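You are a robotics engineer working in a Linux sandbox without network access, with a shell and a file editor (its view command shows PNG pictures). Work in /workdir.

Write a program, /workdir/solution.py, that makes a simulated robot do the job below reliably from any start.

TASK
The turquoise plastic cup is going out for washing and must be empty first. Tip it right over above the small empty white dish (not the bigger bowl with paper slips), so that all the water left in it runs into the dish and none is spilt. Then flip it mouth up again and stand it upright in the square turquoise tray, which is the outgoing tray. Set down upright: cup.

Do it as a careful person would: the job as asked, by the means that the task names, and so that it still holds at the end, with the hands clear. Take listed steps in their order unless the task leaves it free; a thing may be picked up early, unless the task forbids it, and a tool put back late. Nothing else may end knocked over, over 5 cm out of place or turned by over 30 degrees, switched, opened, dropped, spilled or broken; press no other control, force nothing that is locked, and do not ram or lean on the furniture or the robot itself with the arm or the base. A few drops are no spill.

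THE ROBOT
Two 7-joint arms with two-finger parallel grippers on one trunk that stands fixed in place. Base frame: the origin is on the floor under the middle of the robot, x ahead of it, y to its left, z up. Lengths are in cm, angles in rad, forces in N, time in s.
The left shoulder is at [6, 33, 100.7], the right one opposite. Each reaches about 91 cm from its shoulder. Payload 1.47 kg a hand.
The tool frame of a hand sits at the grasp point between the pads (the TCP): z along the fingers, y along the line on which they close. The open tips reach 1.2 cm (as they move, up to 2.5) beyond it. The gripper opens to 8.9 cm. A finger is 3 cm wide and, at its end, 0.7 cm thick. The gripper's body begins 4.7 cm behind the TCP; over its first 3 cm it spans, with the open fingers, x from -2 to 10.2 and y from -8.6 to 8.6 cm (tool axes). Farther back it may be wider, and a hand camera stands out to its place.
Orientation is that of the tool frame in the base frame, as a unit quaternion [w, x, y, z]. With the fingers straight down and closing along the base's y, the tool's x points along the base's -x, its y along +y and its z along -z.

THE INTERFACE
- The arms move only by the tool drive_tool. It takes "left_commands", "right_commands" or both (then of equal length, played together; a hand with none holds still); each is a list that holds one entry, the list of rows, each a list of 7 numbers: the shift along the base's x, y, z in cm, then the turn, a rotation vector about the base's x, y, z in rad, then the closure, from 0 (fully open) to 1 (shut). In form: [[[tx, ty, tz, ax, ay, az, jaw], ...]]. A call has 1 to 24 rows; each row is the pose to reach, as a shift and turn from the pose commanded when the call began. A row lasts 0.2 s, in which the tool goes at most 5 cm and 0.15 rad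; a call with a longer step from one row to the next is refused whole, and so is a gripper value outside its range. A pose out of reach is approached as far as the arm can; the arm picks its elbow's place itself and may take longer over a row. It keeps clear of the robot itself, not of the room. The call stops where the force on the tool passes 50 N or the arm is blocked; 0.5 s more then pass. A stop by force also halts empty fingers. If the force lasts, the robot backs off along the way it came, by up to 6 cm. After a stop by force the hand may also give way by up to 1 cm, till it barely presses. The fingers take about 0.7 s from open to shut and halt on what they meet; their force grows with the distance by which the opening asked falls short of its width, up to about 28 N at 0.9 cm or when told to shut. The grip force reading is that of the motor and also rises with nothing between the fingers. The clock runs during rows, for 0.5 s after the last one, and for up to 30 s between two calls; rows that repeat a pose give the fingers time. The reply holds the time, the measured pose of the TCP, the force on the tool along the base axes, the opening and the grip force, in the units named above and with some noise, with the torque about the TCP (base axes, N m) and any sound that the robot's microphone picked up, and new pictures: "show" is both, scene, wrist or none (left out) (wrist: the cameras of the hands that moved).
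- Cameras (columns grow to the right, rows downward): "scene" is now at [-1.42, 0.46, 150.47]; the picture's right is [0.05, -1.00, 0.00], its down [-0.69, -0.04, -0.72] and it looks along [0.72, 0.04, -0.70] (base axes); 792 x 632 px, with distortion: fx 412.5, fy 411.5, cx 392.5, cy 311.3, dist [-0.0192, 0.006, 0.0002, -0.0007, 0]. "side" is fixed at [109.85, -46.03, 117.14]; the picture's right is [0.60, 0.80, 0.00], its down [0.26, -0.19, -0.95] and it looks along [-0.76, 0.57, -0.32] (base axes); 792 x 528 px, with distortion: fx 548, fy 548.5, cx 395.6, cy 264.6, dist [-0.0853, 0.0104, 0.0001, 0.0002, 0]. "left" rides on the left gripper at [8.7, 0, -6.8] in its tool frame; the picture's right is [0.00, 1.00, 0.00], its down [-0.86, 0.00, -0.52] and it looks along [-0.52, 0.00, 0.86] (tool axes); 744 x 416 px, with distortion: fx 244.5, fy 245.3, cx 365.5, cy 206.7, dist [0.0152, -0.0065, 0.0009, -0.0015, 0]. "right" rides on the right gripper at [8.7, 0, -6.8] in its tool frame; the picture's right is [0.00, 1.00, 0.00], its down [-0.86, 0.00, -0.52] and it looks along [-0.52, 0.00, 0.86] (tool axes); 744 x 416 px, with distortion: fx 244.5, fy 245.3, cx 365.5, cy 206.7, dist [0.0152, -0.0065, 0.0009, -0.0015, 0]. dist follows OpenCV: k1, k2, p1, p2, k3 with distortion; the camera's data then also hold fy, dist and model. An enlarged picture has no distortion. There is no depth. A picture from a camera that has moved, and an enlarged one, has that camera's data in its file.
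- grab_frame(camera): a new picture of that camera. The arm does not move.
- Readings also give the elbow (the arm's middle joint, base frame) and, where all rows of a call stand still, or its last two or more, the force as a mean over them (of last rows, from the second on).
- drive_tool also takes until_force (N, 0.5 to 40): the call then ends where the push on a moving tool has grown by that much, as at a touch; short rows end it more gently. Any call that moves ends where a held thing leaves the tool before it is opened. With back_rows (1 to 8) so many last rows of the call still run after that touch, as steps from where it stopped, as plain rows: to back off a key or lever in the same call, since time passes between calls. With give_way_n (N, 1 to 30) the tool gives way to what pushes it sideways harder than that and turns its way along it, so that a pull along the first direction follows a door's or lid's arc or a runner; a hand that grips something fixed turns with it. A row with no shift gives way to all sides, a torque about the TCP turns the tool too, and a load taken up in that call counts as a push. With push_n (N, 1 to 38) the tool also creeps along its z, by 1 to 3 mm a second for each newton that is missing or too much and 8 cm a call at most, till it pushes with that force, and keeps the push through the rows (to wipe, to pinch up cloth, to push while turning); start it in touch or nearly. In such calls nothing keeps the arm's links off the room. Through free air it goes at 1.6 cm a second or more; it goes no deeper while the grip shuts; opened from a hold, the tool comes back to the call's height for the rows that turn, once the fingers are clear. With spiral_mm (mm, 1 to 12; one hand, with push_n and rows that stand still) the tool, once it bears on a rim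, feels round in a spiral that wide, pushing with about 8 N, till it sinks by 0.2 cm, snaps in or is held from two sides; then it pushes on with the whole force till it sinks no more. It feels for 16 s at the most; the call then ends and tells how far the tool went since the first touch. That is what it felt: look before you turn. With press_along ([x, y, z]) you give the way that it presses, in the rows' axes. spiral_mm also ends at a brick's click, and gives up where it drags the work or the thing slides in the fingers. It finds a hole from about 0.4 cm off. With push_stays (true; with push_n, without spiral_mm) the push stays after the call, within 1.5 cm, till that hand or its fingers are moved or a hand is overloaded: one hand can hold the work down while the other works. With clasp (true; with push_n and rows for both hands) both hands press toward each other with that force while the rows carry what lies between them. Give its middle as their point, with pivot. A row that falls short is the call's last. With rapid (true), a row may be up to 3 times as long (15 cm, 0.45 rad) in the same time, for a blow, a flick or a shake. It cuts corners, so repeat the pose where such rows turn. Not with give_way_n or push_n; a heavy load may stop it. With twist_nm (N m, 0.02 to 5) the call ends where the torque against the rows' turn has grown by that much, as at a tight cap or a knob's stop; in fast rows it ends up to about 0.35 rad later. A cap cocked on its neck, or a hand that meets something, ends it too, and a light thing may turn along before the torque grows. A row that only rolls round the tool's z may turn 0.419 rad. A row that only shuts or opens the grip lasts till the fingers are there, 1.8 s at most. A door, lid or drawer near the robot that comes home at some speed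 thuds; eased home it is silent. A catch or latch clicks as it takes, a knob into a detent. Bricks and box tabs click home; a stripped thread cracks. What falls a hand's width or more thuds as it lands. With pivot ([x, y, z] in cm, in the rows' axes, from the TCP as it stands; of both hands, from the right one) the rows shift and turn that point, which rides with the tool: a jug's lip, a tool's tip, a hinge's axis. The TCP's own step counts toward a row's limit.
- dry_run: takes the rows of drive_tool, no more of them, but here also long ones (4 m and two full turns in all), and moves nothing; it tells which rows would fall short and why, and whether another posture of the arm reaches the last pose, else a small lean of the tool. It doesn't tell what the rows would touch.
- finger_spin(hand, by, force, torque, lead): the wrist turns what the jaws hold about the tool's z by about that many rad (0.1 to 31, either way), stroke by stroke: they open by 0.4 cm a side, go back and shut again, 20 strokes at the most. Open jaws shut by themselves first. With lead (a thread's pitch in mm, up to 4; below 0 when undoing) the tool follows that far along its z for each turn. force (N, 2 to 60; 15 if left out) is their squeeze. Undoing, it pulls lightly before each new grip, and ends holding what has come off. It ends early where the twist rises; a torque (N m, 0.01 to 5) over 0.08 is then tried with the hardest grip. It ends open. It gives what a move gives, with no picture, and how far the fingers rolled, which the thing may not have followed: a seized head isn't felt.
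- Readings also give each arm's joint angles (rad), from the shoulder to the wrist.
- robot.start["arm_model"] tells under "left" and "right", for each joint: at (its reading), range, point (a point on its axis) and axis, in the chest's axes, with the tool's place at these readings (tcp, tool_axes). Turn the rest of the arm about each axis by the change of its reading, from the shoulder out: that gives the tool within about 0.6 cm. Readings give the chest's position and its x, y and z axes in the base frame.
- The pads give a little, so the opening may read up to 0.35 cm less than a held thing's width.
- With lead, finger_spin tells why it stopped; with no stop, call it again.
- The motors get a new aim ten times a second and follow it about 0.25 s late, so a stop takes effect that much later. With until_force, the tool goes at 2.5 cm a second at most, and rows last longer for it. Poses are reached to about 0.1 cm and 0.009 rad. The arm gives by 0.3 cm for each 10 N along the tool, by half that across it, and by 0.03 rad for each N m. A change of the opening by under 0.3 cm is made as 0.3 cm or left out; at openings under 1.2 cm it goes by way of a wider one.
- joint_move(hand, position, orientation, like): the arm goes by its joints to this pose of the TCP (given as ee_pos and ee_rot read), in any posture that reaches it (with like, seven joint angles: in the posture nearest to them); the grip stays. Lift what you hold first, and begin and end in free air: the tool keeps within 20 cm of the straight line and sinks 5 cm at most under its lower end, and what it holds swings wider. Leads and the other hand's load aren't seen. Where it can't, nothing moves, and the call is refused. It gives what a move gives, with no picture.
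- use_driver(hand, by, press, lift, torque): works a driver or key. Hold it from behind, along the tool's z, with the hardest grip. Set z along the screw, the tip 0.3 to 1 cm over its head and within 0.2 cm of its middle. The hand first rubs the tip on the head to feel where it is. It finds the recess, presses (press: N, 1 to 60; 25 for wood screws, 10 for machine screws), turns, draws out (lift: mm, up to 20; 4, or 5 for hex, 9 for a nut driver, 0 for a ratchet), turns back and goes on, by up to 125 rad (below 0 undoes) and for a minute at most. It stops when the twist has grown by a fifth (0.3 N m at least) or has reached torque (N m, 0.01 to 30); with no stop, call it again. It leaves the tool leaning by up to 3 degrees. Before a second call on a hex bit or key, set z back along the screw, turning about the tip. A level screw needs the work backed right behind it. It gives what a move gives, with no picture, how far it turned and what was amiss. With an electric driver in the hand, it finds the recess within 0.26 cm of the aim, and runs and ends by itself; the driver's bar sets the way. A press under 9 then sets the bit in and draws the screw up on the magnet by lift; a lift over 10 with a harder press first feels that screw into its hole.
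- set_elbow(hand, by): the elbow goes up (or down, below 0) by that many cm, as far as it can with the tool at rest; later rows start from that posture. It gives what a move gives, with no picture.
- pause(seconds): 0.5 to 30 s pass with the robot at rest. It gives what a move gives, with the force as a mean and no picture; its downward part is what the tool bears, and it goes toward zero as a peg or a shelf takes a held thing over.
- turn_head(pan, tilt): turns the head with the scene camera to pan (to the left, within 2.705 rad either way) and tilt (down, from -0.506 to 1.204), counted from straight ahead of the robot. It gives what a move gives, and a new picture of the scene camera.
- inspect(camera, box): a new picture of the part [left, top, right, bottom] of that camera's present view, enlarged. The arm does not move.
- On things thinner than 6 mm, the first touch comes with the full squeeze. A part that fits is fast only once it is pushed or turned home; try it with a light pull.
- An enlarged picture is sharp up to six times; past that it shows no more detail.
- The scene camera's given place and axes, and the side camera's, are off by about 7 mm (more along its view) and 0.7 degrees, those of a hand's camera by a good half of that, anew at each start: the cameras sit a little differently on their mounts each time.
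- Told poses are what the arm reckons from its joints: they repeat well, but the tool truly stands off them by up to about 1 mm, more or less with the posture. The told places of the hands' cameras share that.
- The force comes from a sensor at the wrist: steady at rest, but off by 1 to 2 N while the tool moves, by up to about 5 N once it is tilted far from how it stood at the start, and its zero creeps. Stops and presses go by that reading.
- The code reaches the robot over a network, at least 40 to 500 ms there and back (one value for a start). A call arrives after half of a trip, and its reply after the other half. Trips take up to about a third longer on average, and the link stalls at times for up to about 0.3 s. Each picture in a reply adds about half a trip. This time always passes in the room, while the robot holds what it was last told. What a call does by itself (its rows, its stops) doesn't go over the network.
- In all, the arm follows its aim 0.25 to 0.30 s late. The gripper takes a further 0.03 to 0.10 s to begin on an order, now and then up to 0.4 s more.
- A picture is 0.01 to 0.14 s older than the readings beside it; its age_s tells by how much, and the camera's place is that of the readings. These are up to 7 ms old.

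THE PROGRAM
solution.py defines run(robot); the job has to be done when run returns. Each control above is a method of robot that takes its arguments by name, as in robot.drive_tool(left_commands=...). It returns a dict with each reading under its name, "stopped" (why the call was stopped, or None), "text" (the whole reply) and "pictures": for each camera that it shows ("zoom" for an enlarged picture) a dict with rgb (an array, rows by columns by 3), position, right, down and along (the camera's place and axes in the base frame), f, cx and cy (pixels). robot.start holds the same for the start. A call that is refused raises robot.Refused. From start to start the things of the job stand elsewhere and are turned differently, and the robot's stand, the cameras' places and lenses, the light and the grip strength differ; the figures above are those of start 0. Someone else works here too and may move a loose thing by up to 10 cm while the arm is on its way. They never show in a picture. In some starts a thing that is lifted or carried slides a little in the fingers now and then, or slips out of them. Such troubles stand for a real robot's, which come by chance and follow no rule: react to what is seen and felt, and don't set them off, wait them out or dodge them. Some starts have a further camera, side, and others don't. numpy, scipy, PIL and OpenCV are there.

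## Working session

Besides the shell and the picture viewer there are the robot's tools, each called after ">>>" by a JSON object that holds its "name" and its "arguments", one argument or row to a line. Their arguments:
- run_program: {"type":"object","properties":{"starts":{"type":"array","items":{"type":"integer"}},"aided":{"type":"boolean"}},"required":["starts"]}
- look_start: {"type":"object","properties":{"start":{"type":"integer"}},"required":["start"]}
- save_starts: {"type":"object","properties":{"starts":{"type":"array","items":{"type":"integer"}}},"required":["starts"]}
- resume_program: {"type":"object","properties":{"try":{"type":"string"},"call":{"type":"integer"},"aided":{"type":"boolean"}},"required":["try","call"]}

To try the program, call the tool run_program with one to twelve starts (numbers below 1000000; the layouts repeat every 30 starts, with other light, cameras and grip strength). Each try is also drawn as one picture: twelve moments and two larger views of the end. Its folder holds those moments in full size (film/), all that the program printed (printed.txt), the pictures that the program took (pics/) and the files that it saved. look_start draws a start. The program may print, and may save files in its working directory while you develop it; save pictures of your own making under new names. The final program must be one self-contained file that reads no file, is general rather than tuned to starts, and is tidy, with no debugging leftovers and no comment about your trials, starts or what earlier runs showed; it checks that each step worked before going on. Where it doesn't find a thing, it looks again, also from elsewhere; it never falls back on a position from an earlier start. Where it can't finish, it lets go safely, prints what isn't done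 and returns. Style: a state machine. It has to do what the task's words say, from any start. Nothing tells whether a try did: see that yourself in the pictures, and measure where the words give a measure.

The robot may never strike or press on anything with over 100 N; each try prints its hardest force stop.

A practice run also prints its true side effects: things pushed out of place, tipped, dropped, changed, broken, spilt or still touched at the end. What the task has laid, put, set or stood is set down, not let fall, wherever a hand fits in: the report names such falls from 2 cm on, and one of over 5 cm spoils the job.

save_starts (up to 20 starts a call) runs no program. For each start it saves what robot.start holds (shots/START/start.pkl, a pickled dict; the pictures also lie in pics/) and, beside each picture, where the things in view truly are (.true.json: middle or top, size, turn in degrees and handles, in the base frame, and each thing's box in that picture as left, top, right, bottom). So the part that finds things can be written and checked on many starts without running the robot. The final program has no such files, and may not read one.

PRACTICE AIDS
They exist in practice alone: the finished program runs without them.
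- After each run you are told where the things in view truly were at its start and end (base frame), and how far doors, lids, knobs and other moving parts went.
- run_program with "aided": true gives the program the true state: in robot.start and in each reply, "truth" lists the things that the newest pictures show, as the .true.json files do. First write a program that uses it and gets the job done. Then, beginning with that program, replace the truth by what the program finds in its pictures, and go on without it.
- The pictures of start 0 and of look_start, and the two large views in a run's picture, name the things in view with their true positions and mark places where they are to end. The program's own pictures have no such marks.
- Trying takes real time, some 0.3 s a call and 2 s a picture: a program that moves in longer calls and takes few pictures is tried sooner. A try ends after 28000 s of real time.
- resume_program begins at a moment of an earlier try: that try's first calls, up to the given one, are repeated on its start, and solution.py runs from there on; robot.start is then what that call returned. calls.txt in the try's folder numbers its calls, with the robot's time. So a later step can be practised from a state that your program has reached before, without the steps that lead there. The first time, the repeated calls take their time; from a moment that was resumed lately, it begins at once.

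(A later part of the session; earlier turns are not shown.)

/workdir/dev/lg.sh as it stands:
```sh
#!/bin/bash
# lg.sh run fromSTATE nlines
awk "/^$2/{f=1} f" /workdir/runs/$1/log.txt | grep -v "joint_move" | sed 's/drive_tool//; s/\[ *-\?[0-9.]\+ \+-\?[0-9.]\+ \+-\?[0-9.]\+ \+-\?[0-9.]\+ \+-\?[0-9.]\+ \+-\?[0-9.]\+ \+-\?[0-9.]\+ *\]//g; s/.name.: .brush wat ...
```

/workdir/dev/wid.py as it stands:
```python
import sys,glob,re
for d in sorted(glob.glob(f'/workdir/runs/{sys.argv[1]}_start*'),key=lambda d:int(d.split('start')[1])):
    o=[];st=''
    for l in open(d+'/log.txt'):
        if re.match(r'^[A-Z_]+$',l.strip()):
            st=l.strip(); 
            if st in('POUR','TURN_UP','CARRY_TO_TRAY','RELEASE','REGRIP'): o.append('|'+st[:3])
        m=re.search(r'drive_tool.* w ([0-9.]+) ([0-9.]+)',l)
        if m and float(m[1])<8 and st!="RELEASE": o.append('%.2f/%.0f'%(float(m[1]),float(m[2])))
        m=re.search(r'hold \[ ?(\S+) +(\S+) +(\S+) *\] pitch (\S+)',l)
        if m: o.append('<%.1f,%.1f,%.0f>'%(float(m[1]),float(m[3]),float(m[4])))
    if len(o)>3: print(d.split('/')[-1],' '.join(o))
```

```bash
cd /workdir && dev/lg.sh 017_start1 TURN_UP 42 190; echo; dev/lg.sh 017_start12 TURN_UP 36 190
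```

```text
TURN_UP
       right t 79.2 [62.8, 4.01, 89.11]  w 6.88 18.1 F [3.7, 0.3, -0.3] 
       right t 83.5 [73.74, -0.94, 87.21]  w 6.88 18.4 F [3.3, 0.4, -0.3] 
   way right cpu 0.1 cost 3.46 pitch 6 pour_heading 62 side 1.0 aim [0. 0.] aside [12.01 -4.97  0.  ]
ROUTE
   locate ['right', 'left', 'scene'] tray moved 0.63 at [ 77.19 -14.27] err [ 0.19 -0.37];
   hold [-0.21 -0.12  6.42] pitch 6.8 err [-0.07  0.21  0.14] {'yaw': 10.0, 'tilt': 2, 'foot_top_z': [80.5, 89.3]}
   way right cpu 0.3 cost 3.31 pitch 11 put_heading 33 before 
       right t 86.3 [75.79, -8.34, 87.17]  w 6.88 18.2 F [2.8, -0.3, -0.1] 
       right t 87.8 [75.78, -8.31, 87.16]  w 8.9 0.1 F [3.0, -0.4, 0.2] 
       right t 89.2 [75.78, -8.31, 87.16]  w 7.01 18.1 F [2.9, -0.5, 0.3] 
   TESTDROP 6.173777008167171
RECOVER
      pause right t 90.8 [75.78, -8.31, 87.16]  w 7.01 17.4 F [3.0, -0.4, 0.3] 
LIFT
       right t 92.1 [75.59, -8.48, 87.32]  w 7.01 17.9 F [2.9, -0.5, -0.6] 
ROUTE
   locate ['right', 'left'] tray moved 0.07 at [ 77.19 -14.24] err [ 0.19 -0.34];
   hold [-0.21 -0.12  7.01] pitch 6.8 err [0.35 0.75 2.16] {'yaw': -30.0, 'tilt': 2, 'foot_top_z': [78.0, 86.9]}
   way right cpu 0.3 cost 1.84 pitch 7 put_heading 33 before 
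CARRY_TO_TRAY
       right t 94.7 [77.1, -14.48, 87.49]  w 7.01 17.6 F [2.6, -0.9, 0.0] 
   locate ['right', 'left'] tray moved 0.16 at [ 77.21 -14.18] err [ 0.21 -0.28];
   hold [-0.21 -0.12  7.01] pitch 6.8 err [0.61 0.53 2.13] {'yaw': -43.0, 'tilt': 2, 'foot_top_z': [78.1, 87.0]}
       right t 96.2 [77.09, -14.35, 87.37]  w 7.01 17.7 F [2.8, -1.0, 0.2] 
SET_DOWN
       right t 98.4 [77.13, -14.38, 84.58]  w 7.01 17.6 F [2.8, -0.9, -0.1] stopped in row 8 (right hand): the force on the tool changed by as much as was asked; the commanded pose now lies 
LIFT
       right t 100.1 [77.08, -14.39, 87.5]  w 7.01 17.4 F [2.6, -1.2, 0.0] 
REGRIP
       right t 106.2 [67.05, -0.29, 87.48]  w 7.01 18.0 F [3.6, -0.8, -0.2] 
       right t 109.6 [57.07, 13.72, 87.35]  w 6.94 17.6 F [4.3, 0.1, -0.1] 
   !! MOVED dish [63.9  3.  77.4] [50.5 18.5 77.4] right
       right t 110.9 [56.98, 13.79, 87.09]  w 6.94 17.4 F [3.7, 0.7, -0.3] 
   way right cpu 2.8 cost 1.55 pitch 7 put_heading 69 before 
SET_DOWN
       right t 112.9 [57.01, 13.85, 84.83]  w 6.94 18.0 F [3.8, 0.6, -0.1] stopped in row 7 (right hand): the force on the tool changed by as much as was asked; the commanded pose now lies o
RELEASE
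       right t 114.3 [57.01, 13.86, 84.83]  w 8.35 0.0 F [3.8, 0.5, 0.0] 
       right t 116.8 [53.75, 5.38, 85.86]  w 8.35 0.1 F [3.9, 0.8, -0.1] 
       right t 118.2 [53.73, 5.49, 85.87]  w 8.9 0.1 F [3.8, 0.6, -0.1] 
       right t 120.5 [53.69, 5.49, 104.98]  w 8.9 0.2 F [3.5, 0.7, -0.1] 

TURN_UP
       left t 79.8 [58.7, -2.49, 89.2]  w 6.98 19.1 F [0.0, 0.3, -0.1] 
       left t 84.2 [69.48, -5.73, 86.71]  w 6.98 19.5 F [-0.1, 0.1, -0.1] 
   way left cpu 0.1 cost 5.32 pitch 15 pour_heading -53 side -1.0 aim [0. 0.] aside [12.01 -4.97  0.  ]
ROUTE
   locate ['left'] tray moved 0.34 at [ 55.69 -22.9 ] err [-0.11 -0.5 ];
   hold [-0.36  0.11  6.  ] pitch 13.9 err [ 0.08 -0.24  0.25] {'yaw': -64.0, 'tilt': 1, 'foot_top_z': [80.3, 89.0]}
   way left cpu 0.3 cost 0.76 pitch 14 put_heading -66 before 
       left t 87.8 [58.6, -18.96, 86.5]  w 6.98 19.6 F [-0.2, 0.4, -0.1] 
       left t 89.6 [58.63, -18.93, 86.51]  w 8.89 0.0 F [-0.2, 0.3, 0.3] 
       left t 91.8 [58.62, -18.93, 86.53]  w 7.06 20.1 F [-0.3, 0.4, 0.4] 
   TESTDROP 4.621727553575032
RECOVER
      pause left t 93.5 [58.62, -18.94, 86.53]  w 7.06 20.1 F [-0.2, 0.5, 0.3] 
LIFT
       left t 94.7 [58.52, -18.9, 86.72]  w 7.06 20.4 F [0.0, 0.4, -0.2] 
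ROUTE
   locate ['left', 'right'] tray moved 0.49 at [ 55.68 -22.71] err [-0.12 -0.31];
   hold [-0.36  0.11  6.37] pitch 13.9 err [-0.51  0.85  2.1 ] {'yaw': -40.0, 'tilt': 1, 'foot_top_z': [78.1, 86.8]}
   way left cpu 0.3 cost 0.37 pitch 14 put_heading -66 before 
CARRY_TO_TRAY
       left t 97.4 [55.62, -22.39, 86.81]  w 7.06 20.1 F [-0.2, 0.3, 0.1] 
   locate ['left', 'right'] tray moved 0.36 at [ 55.66 -22.57] err [-0.14 -0.17];
   hold [-0.36  0.11  6.37] pitch 13.9 err [-0.53  0.84  2.1 ] {'yaw': -43.0, 'tilt': 1, 'foot_top_z': [78.2, 86.9]}
       left t 99.3 [55.72, -22.14, 86.79]  w 7.06 20.0 F [-0.2, 0.2, -0.1] 
SET_DOWN
       left t 101.7 [55.68, -22.16, 83.93]  w 7.06 20.1 F [0.0, -0.1, 1.3] stopped in row 8 (left hand): the force on the tool changed by as much as was asked; the commanded pose now lies on
LIFT
       left t 103.5 [55.61, -22.16, 86.74]  w 7.06 19.9 F [-0.1, 0.4, -0.1] 
REGRIP
       left t 109.7 [57.78, -3.89, 86.78]  w 7.06 20.3 F [-0.3, -0.4, -0.1] 
       left t 113.3 [59.84, 14.34, 86.74]  w 7.06 20.1 F [-0.5, -0.5, -0.1] 
   !! MOVED dish [60.2  0.5 77.4] [66.2 20.1 77.4] left
       left t 115.3 [58.92, 15.34, 88.74]  w 7.06 20.3 F [-0.1, 0.1, -0.3] 
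   way left cpu 2.7 cost 0.39 pitch 14 put_heading -49 before 
SET_DOWN
```

```bash
cd /workdir && dev/lg.sh 017_start0 GRASP 200 175 | grep -v "^TAKE_W\|^APPROACH\|locate" | awk '!/places/ || !seen[$0]++' | head -100
```

```text
GRASP
       left t 44.3 [70.83, 6.81, 81.77]  w 8.9 0.1 F [-0.2, 0.2, 0.4] 
       left t 46.3 [70.84, 6.73, 81.74]  w 6.85 18.1 F [0.1, 0.5, 0.7] 
LIFT
       left t 48.6 [70.8, 6.75, 86.41]  w 6.85 17.9 F [-0.4, 0.3, -0.2] 
ROUTE
   hold [-0.43  0.23  5.98] pitch 14.6 err [ 0.24 -0.03  0.18] {'yaw': -41.0, 'tilt': 0, 'foot_top_z': [80.2, 88.8]}
   way left cpu 0.8 cost 2.36 pitch 15 pour_heading 24 put_heading -23 side 1.0 aim [0. 0.] aside [0. 0. 0.] before 
CARRY_TO_DISH
       left t 54.9 [50.59, 20.45, 86.7]  w 6.75 15.4 F [-0.2, 0.1, -0.7] 
   hold [-0.44  0.23  5.68] pitch 14.2 err [0.27 0.02 0.07] {'yaw': -27.0, 'tilt': 1, 'foot_top_z': [80.9, 89.5]}
POUR
       left t 60.4 [50.59, 23.38, 87.07]  w 6.75 15.2 F [-0.2, 0.2, -0.3] 
       left t 65.0 [51.24, 20.8, 89.25]  w 6.75 14.7 F [0.1, 0.4, 0.1] 
       left t 68.6 [51.86, 17.58, 92.88]  w 6.53 0.0 F [-0.1, 0.4, 0.3] stopped in row 15 (left hand): the held thing left the tool; the commanded pose is now the measured one
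   SETBACK stopped in row 15 (left hand): the held thing left the tool; the commanded pose is now the measured one
RECOVER
   SETBACK the cup has left the fingers
RECOVER
       left t 77.5 [51.87, 17.59, 92.87]  w 8.9 0.1 F [-0.2, 0.3, 0.4] 
       left t 79.4 [51.85, 17.6, 105.07]  w 8.9 0.0 F [0.0, 0.6, 0.3] 
SURVEY
   places tray [-0.18 -0.62] cup [ 0.79 -0.47] dish [-0.19 -0.09] cup axis [ 0.15  0.   -0.99] {'centre': [52.5, 18.2, 80.3], 'yaw': 76.0, 'tilt': 180, 'foot_top_z': [76.0, 84
PLAN
   way right cpu 5.5 cost 13.38 pitch -25 lay_heading 120 spot [57.  -1.  75.6] entry  before 
       right t 148.2 [44.09, 17.58, 84.58]  w 8.9 0.0 F [0.8, -0.6, 1.1] 
       right t 150.6 [43.93, 17.54, 84.56]  w 8.9 0.1 F [0.7, -0.8, 0.8] 
       right t 153.4 [52.66, 17.95, 81.96]  w 8.9 0.1 F [0.8, -1.0, 0.4] 
GRASP
       right t 156.3 [44.01, 17.68, 84.59]  w 8.9 0.1 F [0.9, -0.9, 0.7] 
   SETBACK the cup is not between the fingers
RECOVER
       right t 157.7 [44.05, 17.66, 84.58]  w 8.9 0.2 F [0.8, -1.1, 0.7] 
       right t 160.2 [44.04, 17.59, 105.02]  w 8.9 0.1 F [1.0, -0.9, 0.6] 
SURVEY
   places tray [-0.18 -0.6 ] cup [ 0.55 -0.5 ] dish [-0.19 -0.09] cup axis [ 0.06  0.   -1.  ] {'centre': [52.5, 18.2, 80.3], 'yaw': 76.0, 'tilt': 180, 'foot_top_z': [76.0, 84
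PLAN
   way right cpu 5.6 cost 13.00 pitch -15 lay_heading 120 spot [57.  -1.  75.6] entry  before 
       right t 225.4 [43.96, 20.02, 83.94]  w 8.9 0.0 F [0.6, -0.8, 1.2] 
       right t 227.9 [43.94, 19.96, 83.8]  w 8.9 0.0 F [0.4, -0.7, 1.2] 
       right t 230.6 [52.6, 18.09, 82.07]  w 8.9 0.1 F [0.5, -0.7, 1.2] 
GRASP
       right t 232.4 [53.08, 17.87, 82.6]  w 8.9 0.2 F [0.4, -0.8, 1.0] 
       right t 234.2 [53.07, 17.89, 82.61]  w 6.14 18.1 F [0.3, -0.8, 1.1] 
LAY_DOWN
       right t 236.1 [53.06, 17.85, 88.55]  w 6.14 18.3 F [0.6, -0.7, 0.8] 
       right t 239.5 [55.5, 7.67, 88.53]  w 6.14 17.6 F [-0.4, -0.4, -0.1] 
       right t 242.9 [57.83, -2.59, 88.47]  w 6.14 17.5 F [0.9, -0.5, -0.1] 
       right t 244.4 [57.9, -2.54, 81.9]  w 6.14 18.3 F [1.0, -0.4, 0.3] 
SET_DOWN
       right t 249.4 [57.89, -2.49, 78.09]  w 6.14 17.9 F [0.8, -0.3, 0.7] stopped in row 21 (right hand): the force on the tool changed by as much as was asked; the commanded
RELEASE
       right t 250.9 [57.89, -2.49, 78.09]  w 7.55 0.1 F [0.9, -0.5, 0.3] 
       right t 253.5 [59.49, -5.36, 86.49]  w 7.55 0.1 F [0.8, -0.5, 0.1] 
       right t 255.1 [59.47, -5.35, 86.46]  w 8.83 0.0 F [0.9, -0.4, 0.3] 
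       right t 257.4 [59.52, -5.34, 104.98]  w 8.83 0.1 F [1.0, -0.4, 0.1] 
SURVEY
   places tray [ 0.08 -0.3 ] cup [-0.13 -0.4 ] dish [-0.28  0.02] cup axis [-0.52  0.84  0.15] {'centre': [56.7, -0.5, 78.8], 'yaw': 32.0, 'tilt': 85, 'foot_top_z': [74.9, 82.
PLAN
   way left cpu 2.7 cost 1.21 pitch 15 level_heading -5 put_heading -15 entry  before 
       left t 301.6 [57.06, 2.63, 87.84]  w 8.9 0.1 F [0.3, 0.3, -0.1] 
       left t 303.2 [57.06, 2.65, 87.83]  w 8.9 0.1 F [0.3, 0.3, -0.3] 
       left t 306.0 [55.85, 0.76, 79.17]  w 8.9 0.0 F [-0.3, 0.4, -0.2] 
GRASP
       left t 307.6 [56.03, 1.12, 79.11]  w 8.9 0.1 F [0.3, 0.5, -0.4] 
       left t 309.4 [56.04, 1.13, 79.13]  w 6.78 17.8 F [0.3, 0.7, 0.0] 
RIGHT_UP
       left t 311.7 [56.02, 1.13, 88.49]  w 6.72 15.3 F [0.0, 0.5, -0.9] 
       left t 313.9 [56.56, 0.21, 88.01]  w 6.56 0.1 F [0.1, 0.7, -0.3] stopped in row 8 (left hand): the held thing left the tool; the commanded pose is now the measured one 
   SETBACK stopped in row 8 (left hand): the held thing left the tool; the commanded pose is now the measured one
RECOVER
      pause left t 315.6 [56.54, 0.17, 88.01]  w 6.56 0.0 F [0.2, 0.6, -0.1]  thud
       left t 317.0 [56.54, 0.17, 88.01]  w 6.24 0.0 F [0.3, 0.5, -0.1]  thud
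       left t 318.4 [56.54, 0.17, 88.01]  w 5.95 0.1 F [0.3, 0.6, -0.1]  thud
       left t 319.7 [56.54, 0.17, 88.01]  w 5.57 0.1 F [0.3, 0.6, -0.2]  thud
       left t 321.1 [56.54, 0.17, 88.02]  w 5.25 0.2 F [0.2, 0.5, -0.1]  thud
   SETBACK the cup has left the fingers
RECOVER
       left t 322.9 [56.54, 0.17, 88.01]  w 8.83 0.0 F [0.2, 0.6, -0.2]  thud
       left t 325.3 [56.54, 0.24, 104.98]  w 8.83 0.0 F [0.4, 0.8, -0.1]  thud
SURVEY
   places tray [ 0.09 -0.3 ] cup [-0.17 -0.27] dish [-0.29  0.03] cup axis [-0.31  0.92  0.25] {'centre': [55.7, 2.0, 78.8], 'yaw': 18.0, 'tilt': 85, 'foot_top_z': [74.5, 83.1
PLAN
   way left cpu 3.0 cost 1.13 pitch 15 level_heading -5 put_heading -15 entry  before 
       left t 370.1 [52.29, 2.54, 88.09]  w 8.83 0.0 F [0.2, 0.5, -0.1]  thud
       left t 371.7 [52.34, 2.74, 88.0]  w 8.83 0.0 F [0.2, 0.6, -0.3]  thud
       left t 374.5 [55.11, 3.4, 79.49]  w 8.83 0.1 F [0.0, 0.7, -0.3]  thud
GRASP
       left t 376.2 [55.49, 3.82, 78.92]  w 8.83 0.1 F [0.1, 0.5, -0.2]  thud
       left t 378.2 [55.47, 3.81, 78.93]  w 6.85 18.7 F [-0.1, 0.4, 0.1]  thud
RIGHT_UP
       left t 380.6 [55.51, 3.77, 88.57]  w 6.85 17.8 F [0.2, 0.9, -0.5]  thud
       left t 384.1 [56.24, 1.19, 87.41]  w 6.85 18.0 F [0.2, 0.9, -0.5]  thud
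       left t 387.7 [57.09, -1.56, 86.41]  w 6.85 18.3 F [0.1, 0.9, -0.1]  thud
ROUTE
   hold [-0.15  0.32  5.93] pitch 9.5 err [ 0.34 -0.07  0.12] {'yaw': -83.0, 'tilt': 9, 'foot_top_z': [79.8, 89.5]}
   way left cpu 0.7 cost 4.54 pitch 10 pour_heading 36 put_heading -11 side 1.0 aim [0. 0.] aside [0. 0. 0.] before 
CARRY_TO_DISH
       left t 394.0 [50.36, 20.44, 86.62]  w 6.85 18.1 F [0.4, 0.7, -0.2]  thud
   hold [-0.21  0.28  6.03] pitch 9.0 err [0.38 0.13 0.04] {'yaw': -42.0, 'tilt': 4, 'foot_top_z': [80.3, 89.3]}
```

```bash
cd /workdir && for r in 007 008 009 010 011 012; do d=$(ls -d runs/${r}_start* | head -1); echo "$r: $(grep -h -E '^(SHUT|SQUEEZE|POUR_HOLD|GRIP_SHORT|OPEN)' $d/solution.py | cut -c1-60 | tr '\n' ';')"; done; for r in 008 009 010 011; do python3 dev/wid.py $r | sed 's/ <[^>]*>//g' | python3 -c "
import sys,re
for l in sys.stdin:
    t=l.split(); o=[t[0]]; last=None
    for x in t[1:]:
        if x.startswith('|'): o.append(x[:2]); continue
        w=float(x.split('/')[0])
        if last is None or abs(w-last)>0.05: o.append(x); last=w
    print(' '.join(o)[:200])
"; done
```

```text
007: OPEN, SHUT = 0.0, 1.0;
008: OPEN, SHUT = 0.0, 1.0;
009: OPEN, SHUT = 0.0, 1.0;OPEN_WIDTH = 8.9;
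010: POUR_HOLD, CARRY_HOLD = 6.0, 6.5       # the TCP above the c;GRIP_SHORT = 0.4                       # the TCP before the ;OPEN, SHUT = 0.0, 1.0;OPEN_WIDTH = 8.9;
011: POUR_HOLD, CARRY_HOLD = 6.0, 6.5       # the TCP above the c;GRIP_SHORT = 0.4                       # the TCP before the ;OPEN_WIDTH = 8.9;SQUEEZE = 0.32             # the fingers are asked to close ;
012: POUR_HOLD, CARRY_HOLD = 6.0, 6.5       # the TCP above the c;GRIP_SHORT = 0.4                       # the TCP before the ;OPEN_WIDTH = 8.9;SQUEEZE = 0.32             # the fingers are asked to close ;
008_start3 6.89/28 |P |T |C |R
008_start5 6.91/27 |P 6.78/24 |T 6.72/21 |C 6.59/24 |R
008_start6 6.80/29 |P |T 6.55/27 |C 6.48/25 |R
008_start7 6.96/27 |P |T |C |R
008_start8 6.80/28 6.71/24 |P |T 6.64/23 |C 6.51/25 6.45/23 |R
008_start10 6.97/28 |P 6.89/26 |T |C 0.00/23 7.07/27 |C |R
008_start11 6.97/28 |P 6.88/26 |T |C |R
008_start12 6.90/21 |P |T |C |R
008_start14 6.89/28 |P |T |C |R
008_start16 6.92/28 |P 6.80/24 6.63/26 |T 6.52/23 6.44/27 |R 6.92/28 6.84/26 |C 6.69/27 |R
009_start17 6.91/22 |P |T |C |R
009_start18 6.80/28 |P |T |C |R
009_start19 6.97/28 |P |T |C |R
009_start20 6.80/28 |P |T |C |R
009_start21 6.83/28 |P 6.67/24 6.59/28 |T |C 6.51/25 |R
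009_start22 6.83/28 |P |T |C |R
009_start23 6.96/27 |P |T |C |R
009_start24 6.96/28 |P |T |C 6.68/26 |C |R
009_start25 6.96/28 |P 6.84/24 |T |C 6.75/28 |R
009_start26 6.91/28 6.85/26 |P |T 6.72/28 |C 6.02/28 |C |R
009_start27 6.87/28 |P |T |C |R
009_start28 6.93/28 |P |T 6.85/26 |C |R
010_start2 6.89/28 |P |T 6.75/24 |C 6.69/28 |R
010_start6 6.84/28 |P |T 6.70/24 6.55/27 |C 5.62/28 |R 3.46/1
010_start8 6.80/28 6.89/28 6.80/28 |P 6.64/24 |T 6.49/25 6.36/27 |R
010_start9 6.80/28 |P |T |C |R
010_start21 6.83/28 6.89/28 |P 6.80/28 |T 6.67/24 6.56/26 |R 5.67/25 |R
010_start23 6.96/26 |P |T |C |R
010_start26 6.91/28 |P 6.78/25 |T 6.66/26 |C 6.43/25 |R 6.37/24 |R 7.04/28 |C 0.00/20
010_start29 6.92/28 |P |T |C 6.73/28 |C |R
011_start6 6.84/18 6.70/15 |P 6.62/16 |T |C 6.55/16 6.44/15 |R |R 7.06/18 6.98/16 |C |R
011_start8 6.80/19 |P |T 6.51/0 6.25/0 5.92/0 5.63/0 5.24/0
011_start10 6.97/18 |P |T |C 6.91/15 |R
011_start16 6.92/18 |P |T |C 6.80/15 |C |R
011_start21 6.83/18 |P |T |C 6.75/16 |R
011_start26 6.91/18 |P 6.78/15 |T |C 6.72/16 6.56/0 6.27/0 5.89/0 5.60/1 5.31/0 7.17/18 |C 7.10/16 |R
```

```bash
cd /workdir && ls && cat src/a_head.py src/b_vision.py
```

```text
__pycache__
build.sh
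dev
devbuild.sh
pics
runs
shots
solution.py
src
start0
summ.py
"""Empty the turquoise cup into the small white dish and stand it in the turquoise tray.

One hand takes the cup from the side and rolls it right over above the dish.  If that
hand cannot reach the tray, it stands the empty cup on the mat and the other takes over.
The things are found by fitting their outlines to pictures, anew before every step, and
each motion is first played through on a model of the arm.

Lengths are in cm, angles in rad; places are in the base frame unless said otherwise.
"""
import copy
import itertools
from collections import Counter, namedtuple
from contextlib import suppress

import cv2
import numpy as np
from scipy import ndimage
from scipy.optimize import least_squares
from scipy.spatial.transform import Rotation

HANDS = ("left", "right")
UP = np.array([0.0, 0.0, 1.0])

DESK_Z, MAT_Z, TRAY_FLOOR_Z = 75.0, 75.6, 75.4
CUP_HEIGHT, CUP_RIM_R, CUP_FOOT_R = 8.5, 3.64, 2.7
CUP_FLARE = (CUP_RIM_R - CUP_FOOT_R) / CUP_HEIGHT
CUP_MIDDLE = 0.5 * CUP_HEIGHT * UP
DISH_R, DISH_TOP_Z = 6.0, 79.2
TRAY_HALF, TRAY_TOP_Z = 5.0, 78.0
WORK_AREA = ((22.0, 104.0), (-44.0, 46.0))


# ------------------------------------------------------------------------- geometry

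def unit(v):
    return v / np.linalg.norm(v, axis=-1, keepdims=True)


def xyz(x, y, z):
    return np.stack(np.broadcast_arrays(x, y, z), -1).astype(float)


def turn(vector):
    """Rotation matrices of rotation vectors."""
    vector = np.asarray(vector, float)
    return Rotation.from_rotvec(vector.reshape(-1, 3)).as_matrix().reshape(vector.shape + (3,))


def turn_between(first, second):
    """The rotation vector that takes the first axes to the second."""
    change = second @ np.swapaxes(first, -1, -2)
    return Rotation.from_matrix(change.reshape(-1, 3, 3)).as_rotvec().reshape(change.shape[:-1])


def apply(axes, v):
    return (axes @ np.asarray(v, float)[..., None])[..., 0]


def apart(a, b):
    """Distance seen from above."""
    return np.hypot(a[..., 0] - b[..., 0], a[..., 1] - b[..., 1])


def smooth(share):
    """A share from 0 to 1 that begins and ends gently."""
    return share * share * (3 - 2 * share)


def grid(xs, ys, step):
    x, y = np.meshgrid(np.arange(xs[0], xs[1] + 1e-6, step), np.arange(ys[0], ys[1] + 1e-6, step),
                       indexing="ij")
    return xyz(x, y, 0.0)


Pose = namedtuple("Pose", "place axes")


def within(frame, pose):
    """A pose that is given in a frame, in the frame's parent."""
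    return Pose(frame.place + apply(frame.axes, pose.place), frame.axes @ pose.axes)


def inverse(pose):
    back = np.swapaxes(pose.axes, -1, -2)
    return Pose(-apply(back, pose.place), back)


def between(first, second, share):
    return Pose(first.place + share * (second.place - first.place),
                turn(share * turn_between(first.axes, second.axes)) @ first.axes)


def at_height(pose, z):
    return Pose(xyz(pose.place[..., 0], pose.place[..., 1], z), pose.axes)


# --------------------------------------------------------------------------- seeing

MAT_COLOUR = np.array([-0.12, -0.1, 4.95])


class View:
    """A picture with its camera.  Colours are held as logs: green/red, blue/green, green."""

    def __init__(self, picture):
        self.eye = np.array(picture["position"], float)
        self.axes = np.column_stack([picture["right"], picture["down"], picture["along"]])
        self.focal = np.array([picture["f"], picture.get("fy", picture["f"])])
        self.middle = np.array([picture["cx"], picture["cy"]])
        self.distortion = picture.get("dist", np.zeros(5))
        blurred = cv2.GaussianBlur(picture["rgb"].astype(np.float32), (0, 0), 0.8)
        red, green, blue = np.moveaxis(np.log(blurred + 3.0), -1, 0)
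        self.colours = np.dstack([green - red, blue - green, green])
        self.clear = np.ones(green.shape, np.uint8)
        self.dish = None

    def remount(self, tool, error):
        """Correct a hand's camera for the error of its mount."""
        self.eye = self.eye + tool.axes @ error[:3]
        self.axes = turn(error[3] * self.axes[:, 2]) @ self.axes

    def shifted(self, shift):
        view = copy.copy(self)
        view.eye = self.eye + shift
        return view

    def without(self, hull):
        view = copy.copy(self)
        view.clear = self.clear.copy()
        view.hide(hull, 2)
        return view

    def outside(self, dish):
        """The view that takes all within the dish as hidden by its wall."""
        view = copy.copy(self)
        view.dish = dish
        return view

    def project(self, points):
        """Pixels of points; those far outside the field of view get (-99, -99)."""
        local = (points - self.eye) @ self.axes
        depth = np.maximum(local[..., 2], 1e-3)
        x, y = local[..., 0] / depth, local[..., 1] / depth
        r2 = x * x + y * y
        k1, k2, p1, p2, k3 = self.distortion
        gain = 1 + r2 * (k1 + r2 * (k2 + r2 * k3))
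        bent = np.stack([x * gain + 2 * p1 * x * y + p2 * (r2 + 2 * x * x),
                         y * gain + 2 * p2 * x * y + p1 * (r2 + 2 * y * y)], -1)
        return np.where((r2 < 4.0)[..., None], bent * self.focal + self.middle, -99.0)

    def sample(self, points, layers=None):
        """The colours (or other layers) at points, and whether the picture shows them."""
        shape = points.shape[:-1]
        pixels = self.project(points).reshape(-1, 2).astype(np.float32)
        count = len(pixels)
        pixels = np.pad(pixels, ((0, -count % 1024), (0, 0))).reshape(-1, 1024, 2)
        colours = cv2.remap(self.colours if layers is None else layers, pixels, None, cv2.INTER_LINEAR,
                            borderMode=cv2.BORDER_REPLICATE)
        seen = cv2.remap(self.clear, pixels, None, cv2.INTER_NEAREST).ravel()[:count].reshape(shape) > 0
        if self.dish is not None:
            seen &= (apart(points, self.dish) > DISH_R + 1.0) | (points[..., 2] > DISH_TOP_Z)
        return colours.reshape(-1, 3)[:count].reshape(shape + (3,)), seen

    def hide(self, points, margin=4):
        """Ignore the part of the picture that the hull of these points covers."""
        pixels = self.project(points)
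        hull = cv2.convexHull(pixels[pixels[:, 0] != -99.0].round().astype(np.int32))
        if hull is not None:
            cv2.fillConvexPoly(self.clear, hull, 0)
            cv2.polylines(self.clear, [hull], True, 0, 2 * margin)

    def mat_colour(self, otherwise):
        """The colour of the pale mat, the commonest one on the desk that is not wood."""
        colours, seen = self.sample(grid(*WORK_AREA, 1.0) + MAT_Z * UP)
        colours = colours[seen]
        pale = colours[(colours[:, 0] < 0.0) & (np.abs(colours[:, 1] + 0.1) < 0.2)]
        if len(pale) < 300:
            return otherwise
        return np.median(pale[pale[:, 2] > np.percentile(pale[:, 2], 85) - 0.35], axis=0)


# Points on an outline, the directions out of it and along it, and which points count.
Outline = namedtuple("Outline", "points out along counts")


def ring(angles, radius, height):
    out = xyz(np.cos(angles), np.sin(angles), 0.0)
    return radius * out + height * UP, out, np.cross(UP, out)


def cup_outline(eye):
    """The cup's silhouette in its own frame, for one or many places of the eye."""
    facing, level = np.arctan2(eye[..., 1:2], eye[..., :1]), eye[..., 2:]
    half = np.arccos(np.clip((CUP_FOOT_R + CUP_FLARE * level) / np.hypot(eye[..., :1], eye[..., 1:2]), -1, 1))

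    def arc(far, steps, radius, height):
        return ring(facing + np.where(far, np.pi + (np.pi - half) * steps, half * steps), radius, height)

    rim = arc(level > CUP_HEIGHT, np.linspace(-0.95, 0.95, 20), CUP_RIM_R, CUP_HEIGHT)
    foot = arc(level < 0.0, np.linspace(-0.8, 0.8, 6), CUP_FOOT_R, 0.1)
    heights = np.tile(np.linspace(0.15, 0.85, 5) * CUP_HEIGHT, 2)[:, None]
    wall, out, _ = ring(facing + half * np.repeat([-1, 1], 5), CUP_FOOT_R + CUP_FLARE * heights, heights)
    points = np.concatenate([rim[0], foot[0], wall], -2)
    along = np.concatenate([rim[2], foot[2], unit(UP + CUP_FLARE * out)], -2)
    out = unit(np.cross(along, points - eye[..., None, :]))
    out *= np.sign((out * (points - CUP_MIDDLE)).sum(-1, keepdims=True))
    return Outline(points, out, along, (np.arange(36) < 20) | (half > 0.5))


def dish_outline(eye):
    return Outline(*ring(np.arange(40) * np.pi / 20, DISH_R, DISH_TOP_Z - MAT_Z), np.ones(40, bool))


def tray_outline(eye):
    """The tray's silhouette: the top of the far walls and the foot of the near ones."""
    _, out, along = ring(np.repeat(np.arange(4), 7) * np.pi / 2, 0.0, 0.0)
    points = TRAY_HALF * out + np.tile(np.linspace(-3.6, 3.6, 7), 4)[:, None] * along
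    near = eye @ out.T > TRAY_HALF
    points = points + np.where(near, 0.2, TRAY_TOP_Z - DESK_Z)[..., None] * UP
    return Outline(points, out, along, np.ones(28, bool))


def finger_outline(eye):
    """The edges of the open finger tips that the hand's camera sees, in the tool frame."""
    edges = [((-1.5, 4.5, -1.8), (-1.5, 4.5, 0.6), (-0.6, -0.8, 0.0), 8),
             ((-1.0, 4.5, 1.2), (1.0, 4.5, 1.2), (0.0, -0.8, 0.6), 8),
             ((1.5, 4.85, 1.2), (1.5, 5.05, 1.2), (0.6, 0.0, 0.8), 3),
             ((1.5, 5.25, 0.2), (1.5, 5.25, 0.9), (0.6, 0.8, 0.0), 4)]
    parts = [(np.linspace(a, b, n), np.tile(out, (n, 1)), np.tile(unit(np.subtract(b, a)), (n, 1)))
             for a, b, out, n in edges]
    one = [np.concatenate(part) for part in zip(*parts)]
    return Outline(*(np.concatenate([part, part * (1, -1, 1)]) for part in one), np.ones(46, bool))


def turned(heading=0.0):
    """The pose of a thing that stands at the origin."""
    return Pose(xyz(0.0 * heading, 0, 0), turn(xyz(0, 0, heading)))


def fallen(tilt_x, tilt_y, lift=0.0):
    """The pose of a cup with this tilt toward x and y that rests within 1 cm of the origin's height."""
    axes = turn(xyz(-tilt_y, tilt_x, 0))
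    rise, spread = CUP_MIDDLE[2] * axes[..., 2, 2], np.hypot(axes[..., 0, 2], axes[..., 1, 2])
    height = np.maximum(CUP_FOOT_R * spread + rise, CUP_RIM_R * spread - rise)
    return Pose(xyz(0, 0, height + np.tanh(lift)) - axes @ CUP_MIDDLE, axes)


# cue: weights of the colours whose sum drops by 1 or more from the thing to what is round it.
# sure: the score that a match needs.  rest: its pose about a point at the height foot_z, from
# some values.  guesses: such values to begin with.  inside: radius and height of a ring within
# the outline.  least, most: bounds of the colour on that ring, counted from the mat's.
Kind = namedtuple("Kind", "outline cue sure foot_z rest guesses inside least most")
CUP = Kind(cup_outline, (7.0, 0.0, 0.0), 0.65, MAT_Z, turned, [()],
           (2.2, 6.0), (0.16, -0.1, -1.4), (0.5, 0.24, 0.2))
DISH = Kind(dish_outline, (5.0, 0.0, 2.5), 0.5, MAT_Z, turned, [()],
            (3.8, 3.6), (0.04, -0.02, -0.1), (0.26, 0.18, 0.8))
TRAY = Kind(tray_outline, (3.0, 0.0, 0.0), 0.6, DESK_Z, turned, np.arange(8)[:, None] * np.pi / 16,
            (3.0, 2.0), (0.38, -0.05, -0.9), (1.0, 0.28, 0.6))
FALLEN_CUP = CUP._replace(foot_z=TRAY_FLOOR_Z, rest=fallen, inside=(1.8, 4.4), guesses=np.concatenate(
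    [ring(np.arange(count) * 2 * np.pi / count, np.radians(tilt), 0.0)[0]
     for tilt, count in ((0, 1), (18, 8), (40, 12), (62, 16), (84, 16), (108, 16), (135, 12), (160, 8), (179, 1))]))


def as_it_lies(cup):
    """The kind of a fallen cup whose tilt is known; a single view cannot tell it."""
    below = xyz(*(cup.place + cup.axes @ CUP_MIDDLE)[:2], FALLEN_CUP.foot_z)
    return FALLEN_CUP._replace(rest=lambda heading: within(turned(heading), Pose(cup.place - below, cup.axes)),
                               guesses=np.linspace(-0.6, 0.6, 5)[:, None])


def contrast(view, outline, pose, cue, gap):
    """How plainly each point of an outline shows as an edge (0 to 1), and if it is in view."""
    shape = outline((view.eye - pose.place) @ pose.axes)
    points = pose.place[..., None, :] + shape.points @ pose.axes.T
    step = gap * shape.out @ pose.axes.T
    (inner, inner_seen), (outer, outer_seen) = view.sample(points - step), view.sample(points + step)
    return np.clip((inner - outer) @ cue, 0.0, 1.0), inner_seen & outer_seen & shape.counts


def edge_planes(view, outline, pose, cue, reach):
    """For each point of an outline, the plane through the eye and the best edge near it."""
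    shape = outline((view.eye - pose.place) @ pose.axes)
    points = pose.place + shape.points @ pose.axes.T
    out, along = shape.out @ pose.axes.T, shape.along @ pose.axes.T
    offsets = np.linspace(-1.4, 1.4, 57) * reach
    colours, seen = view.sample(points[:, None] + offsets[:, None] * out[:, None])
    drop = -ndimage.gaussian_filter1d(colours @ cue, 2.5, axis=1, order=1, mode="nearest")
    drop *= ndimage.minimum_filter1d(seen, 9, axis=1) * (np.abs(offsets) <= reach)
    best = drop.argmax(axis=1)
    good = shape.counts & (drop.max(axis=1) > 0.025) & (np.abs(offsets[best]) < 0.95 * reach)
    edges = points + offsets[best, None] * out
    return shape.points[good], unit(np.cross(edges - view.eye, along))[good]


def fit(views, outline, cue, pose_of, values, spread, reaches):
    """Adjust the values until the outline at pose_of(values) lies on edges of the views.

    Nearer views weigh more.  Returns the values and how many points then lie on an edge.
    """
    first = values = np.array(values, float)
    distances = np.linalg.norm([view.eye - pose_of(first).place for view in views], axis=1)
    weights = distances.min() / distances
    for reach in reaches:
        planes = [(view.eye, *edge_planes(view, outline, pose_of(values), cue, reach)) for view in views]

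        def misses(trial):
            pose = pose_of(trial)
            return np.concatenate([weight * ((pose.place + points @ pose.axes.T - eye) * normals).sum(-1)
                                   for weight, (eye, points, normals) in zip(weights, planes)])

        values = least_squares(lambda v: np.r_[misses(v), 0.1 * (v - first) / spread], values,
                               loss="cauchy", f_scale=0.25 * reach).x
    return values, int((np.abs(misses(values)) < 0.4 * reaches[-1]).sum())


Found = namedtuple("Found", "place axes score")


def find(views, kind, area=WORK_AREA, least_seen=0.4):
    """The best match of a thing within an area, or None."""
    places = grid(*area, 0.8).reshape(-1, 3) + kind.foot_z * UP
    radius, height = kind.inside
    probes = np.concatenate([ring(np.arange(n) * 2 * np.pi / n, r, height)[0]
                             for n, r in ((8, radius), (4, radius / 2))])
    alike = shown = 0.0
    for view in views:
        colours, seen = view.sample(places[:, None] + probes)
        colours = colours - view.mat
        alike += (seen & np.all((colours > kind.least) & (colours < kind.most), -1)).sum(-1)
        shown += seen.sum(-1)
    places = places[alike >= 0.5 * np.maximum(shown, 3)]
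    if not len(places):
        return None

    def score(pose, gap):
        plain, seen = np.concatenate([contrast(v, kind.outline, pose, kind.cue, gap) for v in views], -1)
        enough = least_seen * seen.shape[-1] / len(views)
        return (plain * seen).sum(-1) / np.maximum(seen.sum(-1) + 2, enough + 2)

    def pose_of(values):
        return within(Pose(xyz(values[0], values[1], kind.foot_z), np.eye(3)), kind.rest(*values[2:]))

    rests = [kind.rest(*values) for values in kind.guesses]
    scores = np.array([score(Pose(places + rest.place, rest.axes), 0.7) for rest in rests])
    ups = np.array([rest.axes[:, 2] for rest in rests])
    matches = []
    while len(matches) < 3 + len(rests) // 15 and scores.max() > 0.35:
        which, where = np.unravel_index(scores.argmax(), scores.shape)
        values = np.r_[places[where, :2], kind.guesses[which]]
        spread = np.r_[3.0, 3.0, np.ones(len(values) - 2)]
        pose = pose_of(fit(views, kind.outline, kind.cue, pose_of, values, spread, (1.2, 1.0, 0.7, 0.5))[0])
        matches.append(Found(*pose, score(pose, 0.45)))
        scores[np.ix_(ups @ ups[which] > 0.85, apart(places, places[where]) < 3.0)] = 0.0
    return max((match for match in matches if match.score > kind.sure), key=lambda match: match.score, default=None)


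def mount_error(pictures, tool):
    """How a hand's camera sits off its told place, seen from the open fingers.

    Returns its shift (tool axes) and roll; both are zero if the fingers are not made out.
    """
    view = View(pictures[0])
    view.colours = np.max([View(picture).colours for picture in pictures], axis=0)
    cue = (0.0, 0.0, -1.5)
    shifts = np.stack(np.meshgrid(*3 * [np.arange(-1.5, 1.51, 0.15)]), -1).reshape(-1, 3)
    plain, seen = contrast(view, finger_outline, Pose(tool.place + shifts @ tool.axes.T, tool.axes), cue, 0.15)
    shift = shifts[((plain * seen).mean(-1) - 0.01 * (shifts ** 2).sum(-1)).argmax()]

    def pose_of(values):
        axes = turn(values[3] * view.axes[:, 2]) @ tool.axes
        return Pose(view.eye + axes @ ((tool.place - view.eye) @ tool.axes + values[:3]), axes)

    values, hits = fit([view], finger_outline, cue, pose_of, (*shift, 0.0), (2.0, 2.0, 2.0, 0.03), (0.3, 0.2, 0.15))
    return -values if hits >= 28 else np.zeros(4)


def hide_hand(view, tool, width):
    """Mask the fingers, their links and the gripper's body in the hand's own picture."""
    pad = width / 2
    parts = [[(x, y, z) for x in (-1.5, 2.6) for y in (-5.0, 0.0, 5.0) for z in (-4.6, -5.2)]]
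    for side in (-1, 1):
        finger = [(pad, 1.7), (pad + 0.9, 1.7), (pad, -2.7), (pad + 1.3, -2.7)]
        link = [(pad - 0.3, -2.0), (pad + 1.6, -1.9), (pad + 3.4, -4.6), (pad - 1.5, -5.0)]
        parts += [[(x, side * y, z) for x in (-1.6, 1.6) for y, z in part] for part in (finger, link)]
    for part in parts:
        view.hide(tool.place + np.array(part) @ tool.axes.T)


def hide_balls(view, middles, radii):
    corners = unit(np.array([step for step in itertools.product((-1.0, 0.0, 1.0), repeat=3) if any(step)]))
    for middle, radius in zip(middles, radii):
        view.hide(middle + (1.1 * radius + 0.6) * corners, 2)


def cup_hull(cup):
    angles = np.arange(16) * np.pi / 8
    rings = np.concatenate([ring(angles, CUP_FOOT_R, 0.0)[0], ring(angles, CUP_RIM_R + 0.1, CUP_HEIGHT)[0]])
    return cup.place + rings @ cup.axes.T


def tray_hull(tray):
    corners = itertools.product((-TRAY_HALF, TRAY_HALF), (-TRAY_HALF, TRAY_HALF), (DESK_Z, TRAY_TOP_Z))
    return tray.place * (1, 1, 0) + np.array(list(corners)) @ tray.axes.T


def held_cup(view, cup):
    """The pose of the cup between the fingers, where it can slide and nod; None if not made out."""
    view = copy.copy(view)
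    view.clear = np.ones_like(view.clear)

    def pose_of(values):
        nod = turn(xyz(0, values[3], 0))
        return within(cup, Pose(values[:3] + CUP_HEIGHT * (UP - nod @ UP), nod))

    def plainness(guess):
        plain, seen = contrast(view, cup_outline, pose_of(np.array(guess)), CUP.cue, 0.25)
        return (plain * seen).sum() - np.square(guess).sum()

    guesses = itertools.product(np.arange(-1.5, 1.6, 0.5), (0.0,), np.arange(-1.0, 1.1, 0.5), (0.0,))
    values, hits = fit([view], cup_outline, CUP.cue, pose_of, max(guesses, key=plainness),
                       (3.0, 1.0, 1.0, 0.3), (0.6, 0.3, 0.2))
    return pose_of(values) if hits >= 10 else None


class Desk:
    """What else stands on the desk, carved out of several views, and where the mat is bare."""

    LEVELS = 14

    def __init__(self, views, known):
        self.corner = np.array([WORK_AREA[0][0] - 10.0, WORK_AREA[1][0] - 14.0, MAT_Z])
        self.cells = self.corner + grid((0, 104), (0, 118), 1.0)
        voxels = self.cells[:, :, None] + (1.0 + np.arange(self.LEVELS))[:, None] * UP
        filled, witnesses = np.ones(voxels.shape[:3], bool), 0
        wood = mat = shown = 0
        for view in views:
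            teal, blue, light = np.moveaxis(view.colours - view.mat, -1, 0)
            dark = (((teal > 0.06) | (blue > 0.1)) & (light < -0.25)) | (light < -1.3)
            woody = (teal < -0.05) & (blue < -0.15) & (light > -1.2)
            pale = (np.abs(teal) < 0.12) & (np.abs(blue) < 0.12) & (light > -0.4)
            marks = np.dstack([ndimage.maximum_filter(dark, 5), woody, pale]).astype(np.float32)
            values, seen = view.sample(voxels, marks)
            filled &= ~seen | (values[..., 0] > 0.3)
            witnesses += seen
            values, seen = view.sample(self.cells, marks)
            wood, mat, shown = wood + seen * values[..., 1], mat + seen * values[..., 2], shown + seen
        self.mat = self.depth_in(mat > 0.6 * np.maximum(shown, 2), 1)
        top = self.depth_in(wood + mat > 0.6 * np.maximum(shown, 2), 3)
        height = np.cumprod(filled & (witnesses >= 2), axis=2).sum(axis=2) * (top > 4.0)
        for place, radius in known:
            height[apart(self.cells, place) < radius] = 0
        tall = ((height >= 9) & (top > 10.0)) | ((height >= 4) & (self.mat > 4.0))
        levels = np.arange(40)
        self.to_tall = self.distances(tall[..., None] & (levels <= self.LEVELS))
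        self.to_low = self.distances((height >= 3)[..., None] & (levels <= 4))

    @staticmethod
    def depth_in(mask, patches):
        """For each cell, how far it lies inside the hull of the mask's largest patches."""
        labels, count = ndimage.label(ndimage.binary_opening(mask))
        inside = np.zeros(mask.shape, np.uint8)
        if count:
            sizes = np.bincount(labels.ravel())[1:]
            largest = [k + 1 for k in np.argsort(-sizes)[:patches] if sizes[k] > 0.05 * sizes.max()]
            cells = cv2.findNonZero(np.isin(labels, largest).astype(np.uint8))
            cv2.fillConvexPoly(inside, cv2.convexHull(cells), 1)
        return ndimage.distance_transform_edt(inside)

    @staticmethod
    def distances(solid):
        return ndimage.distance_transform_edt(~solid) if solid.any() else np.full(solid.shape, 99.0)

    def lookup(self, field, points):
        index = (points - self.corner)[..., :field.ndim].round().astype(int)
        return field[tuple(np.moveaxis(np.clip(index, 0, np.array(field.shape) - 1), -1, 0))]
```

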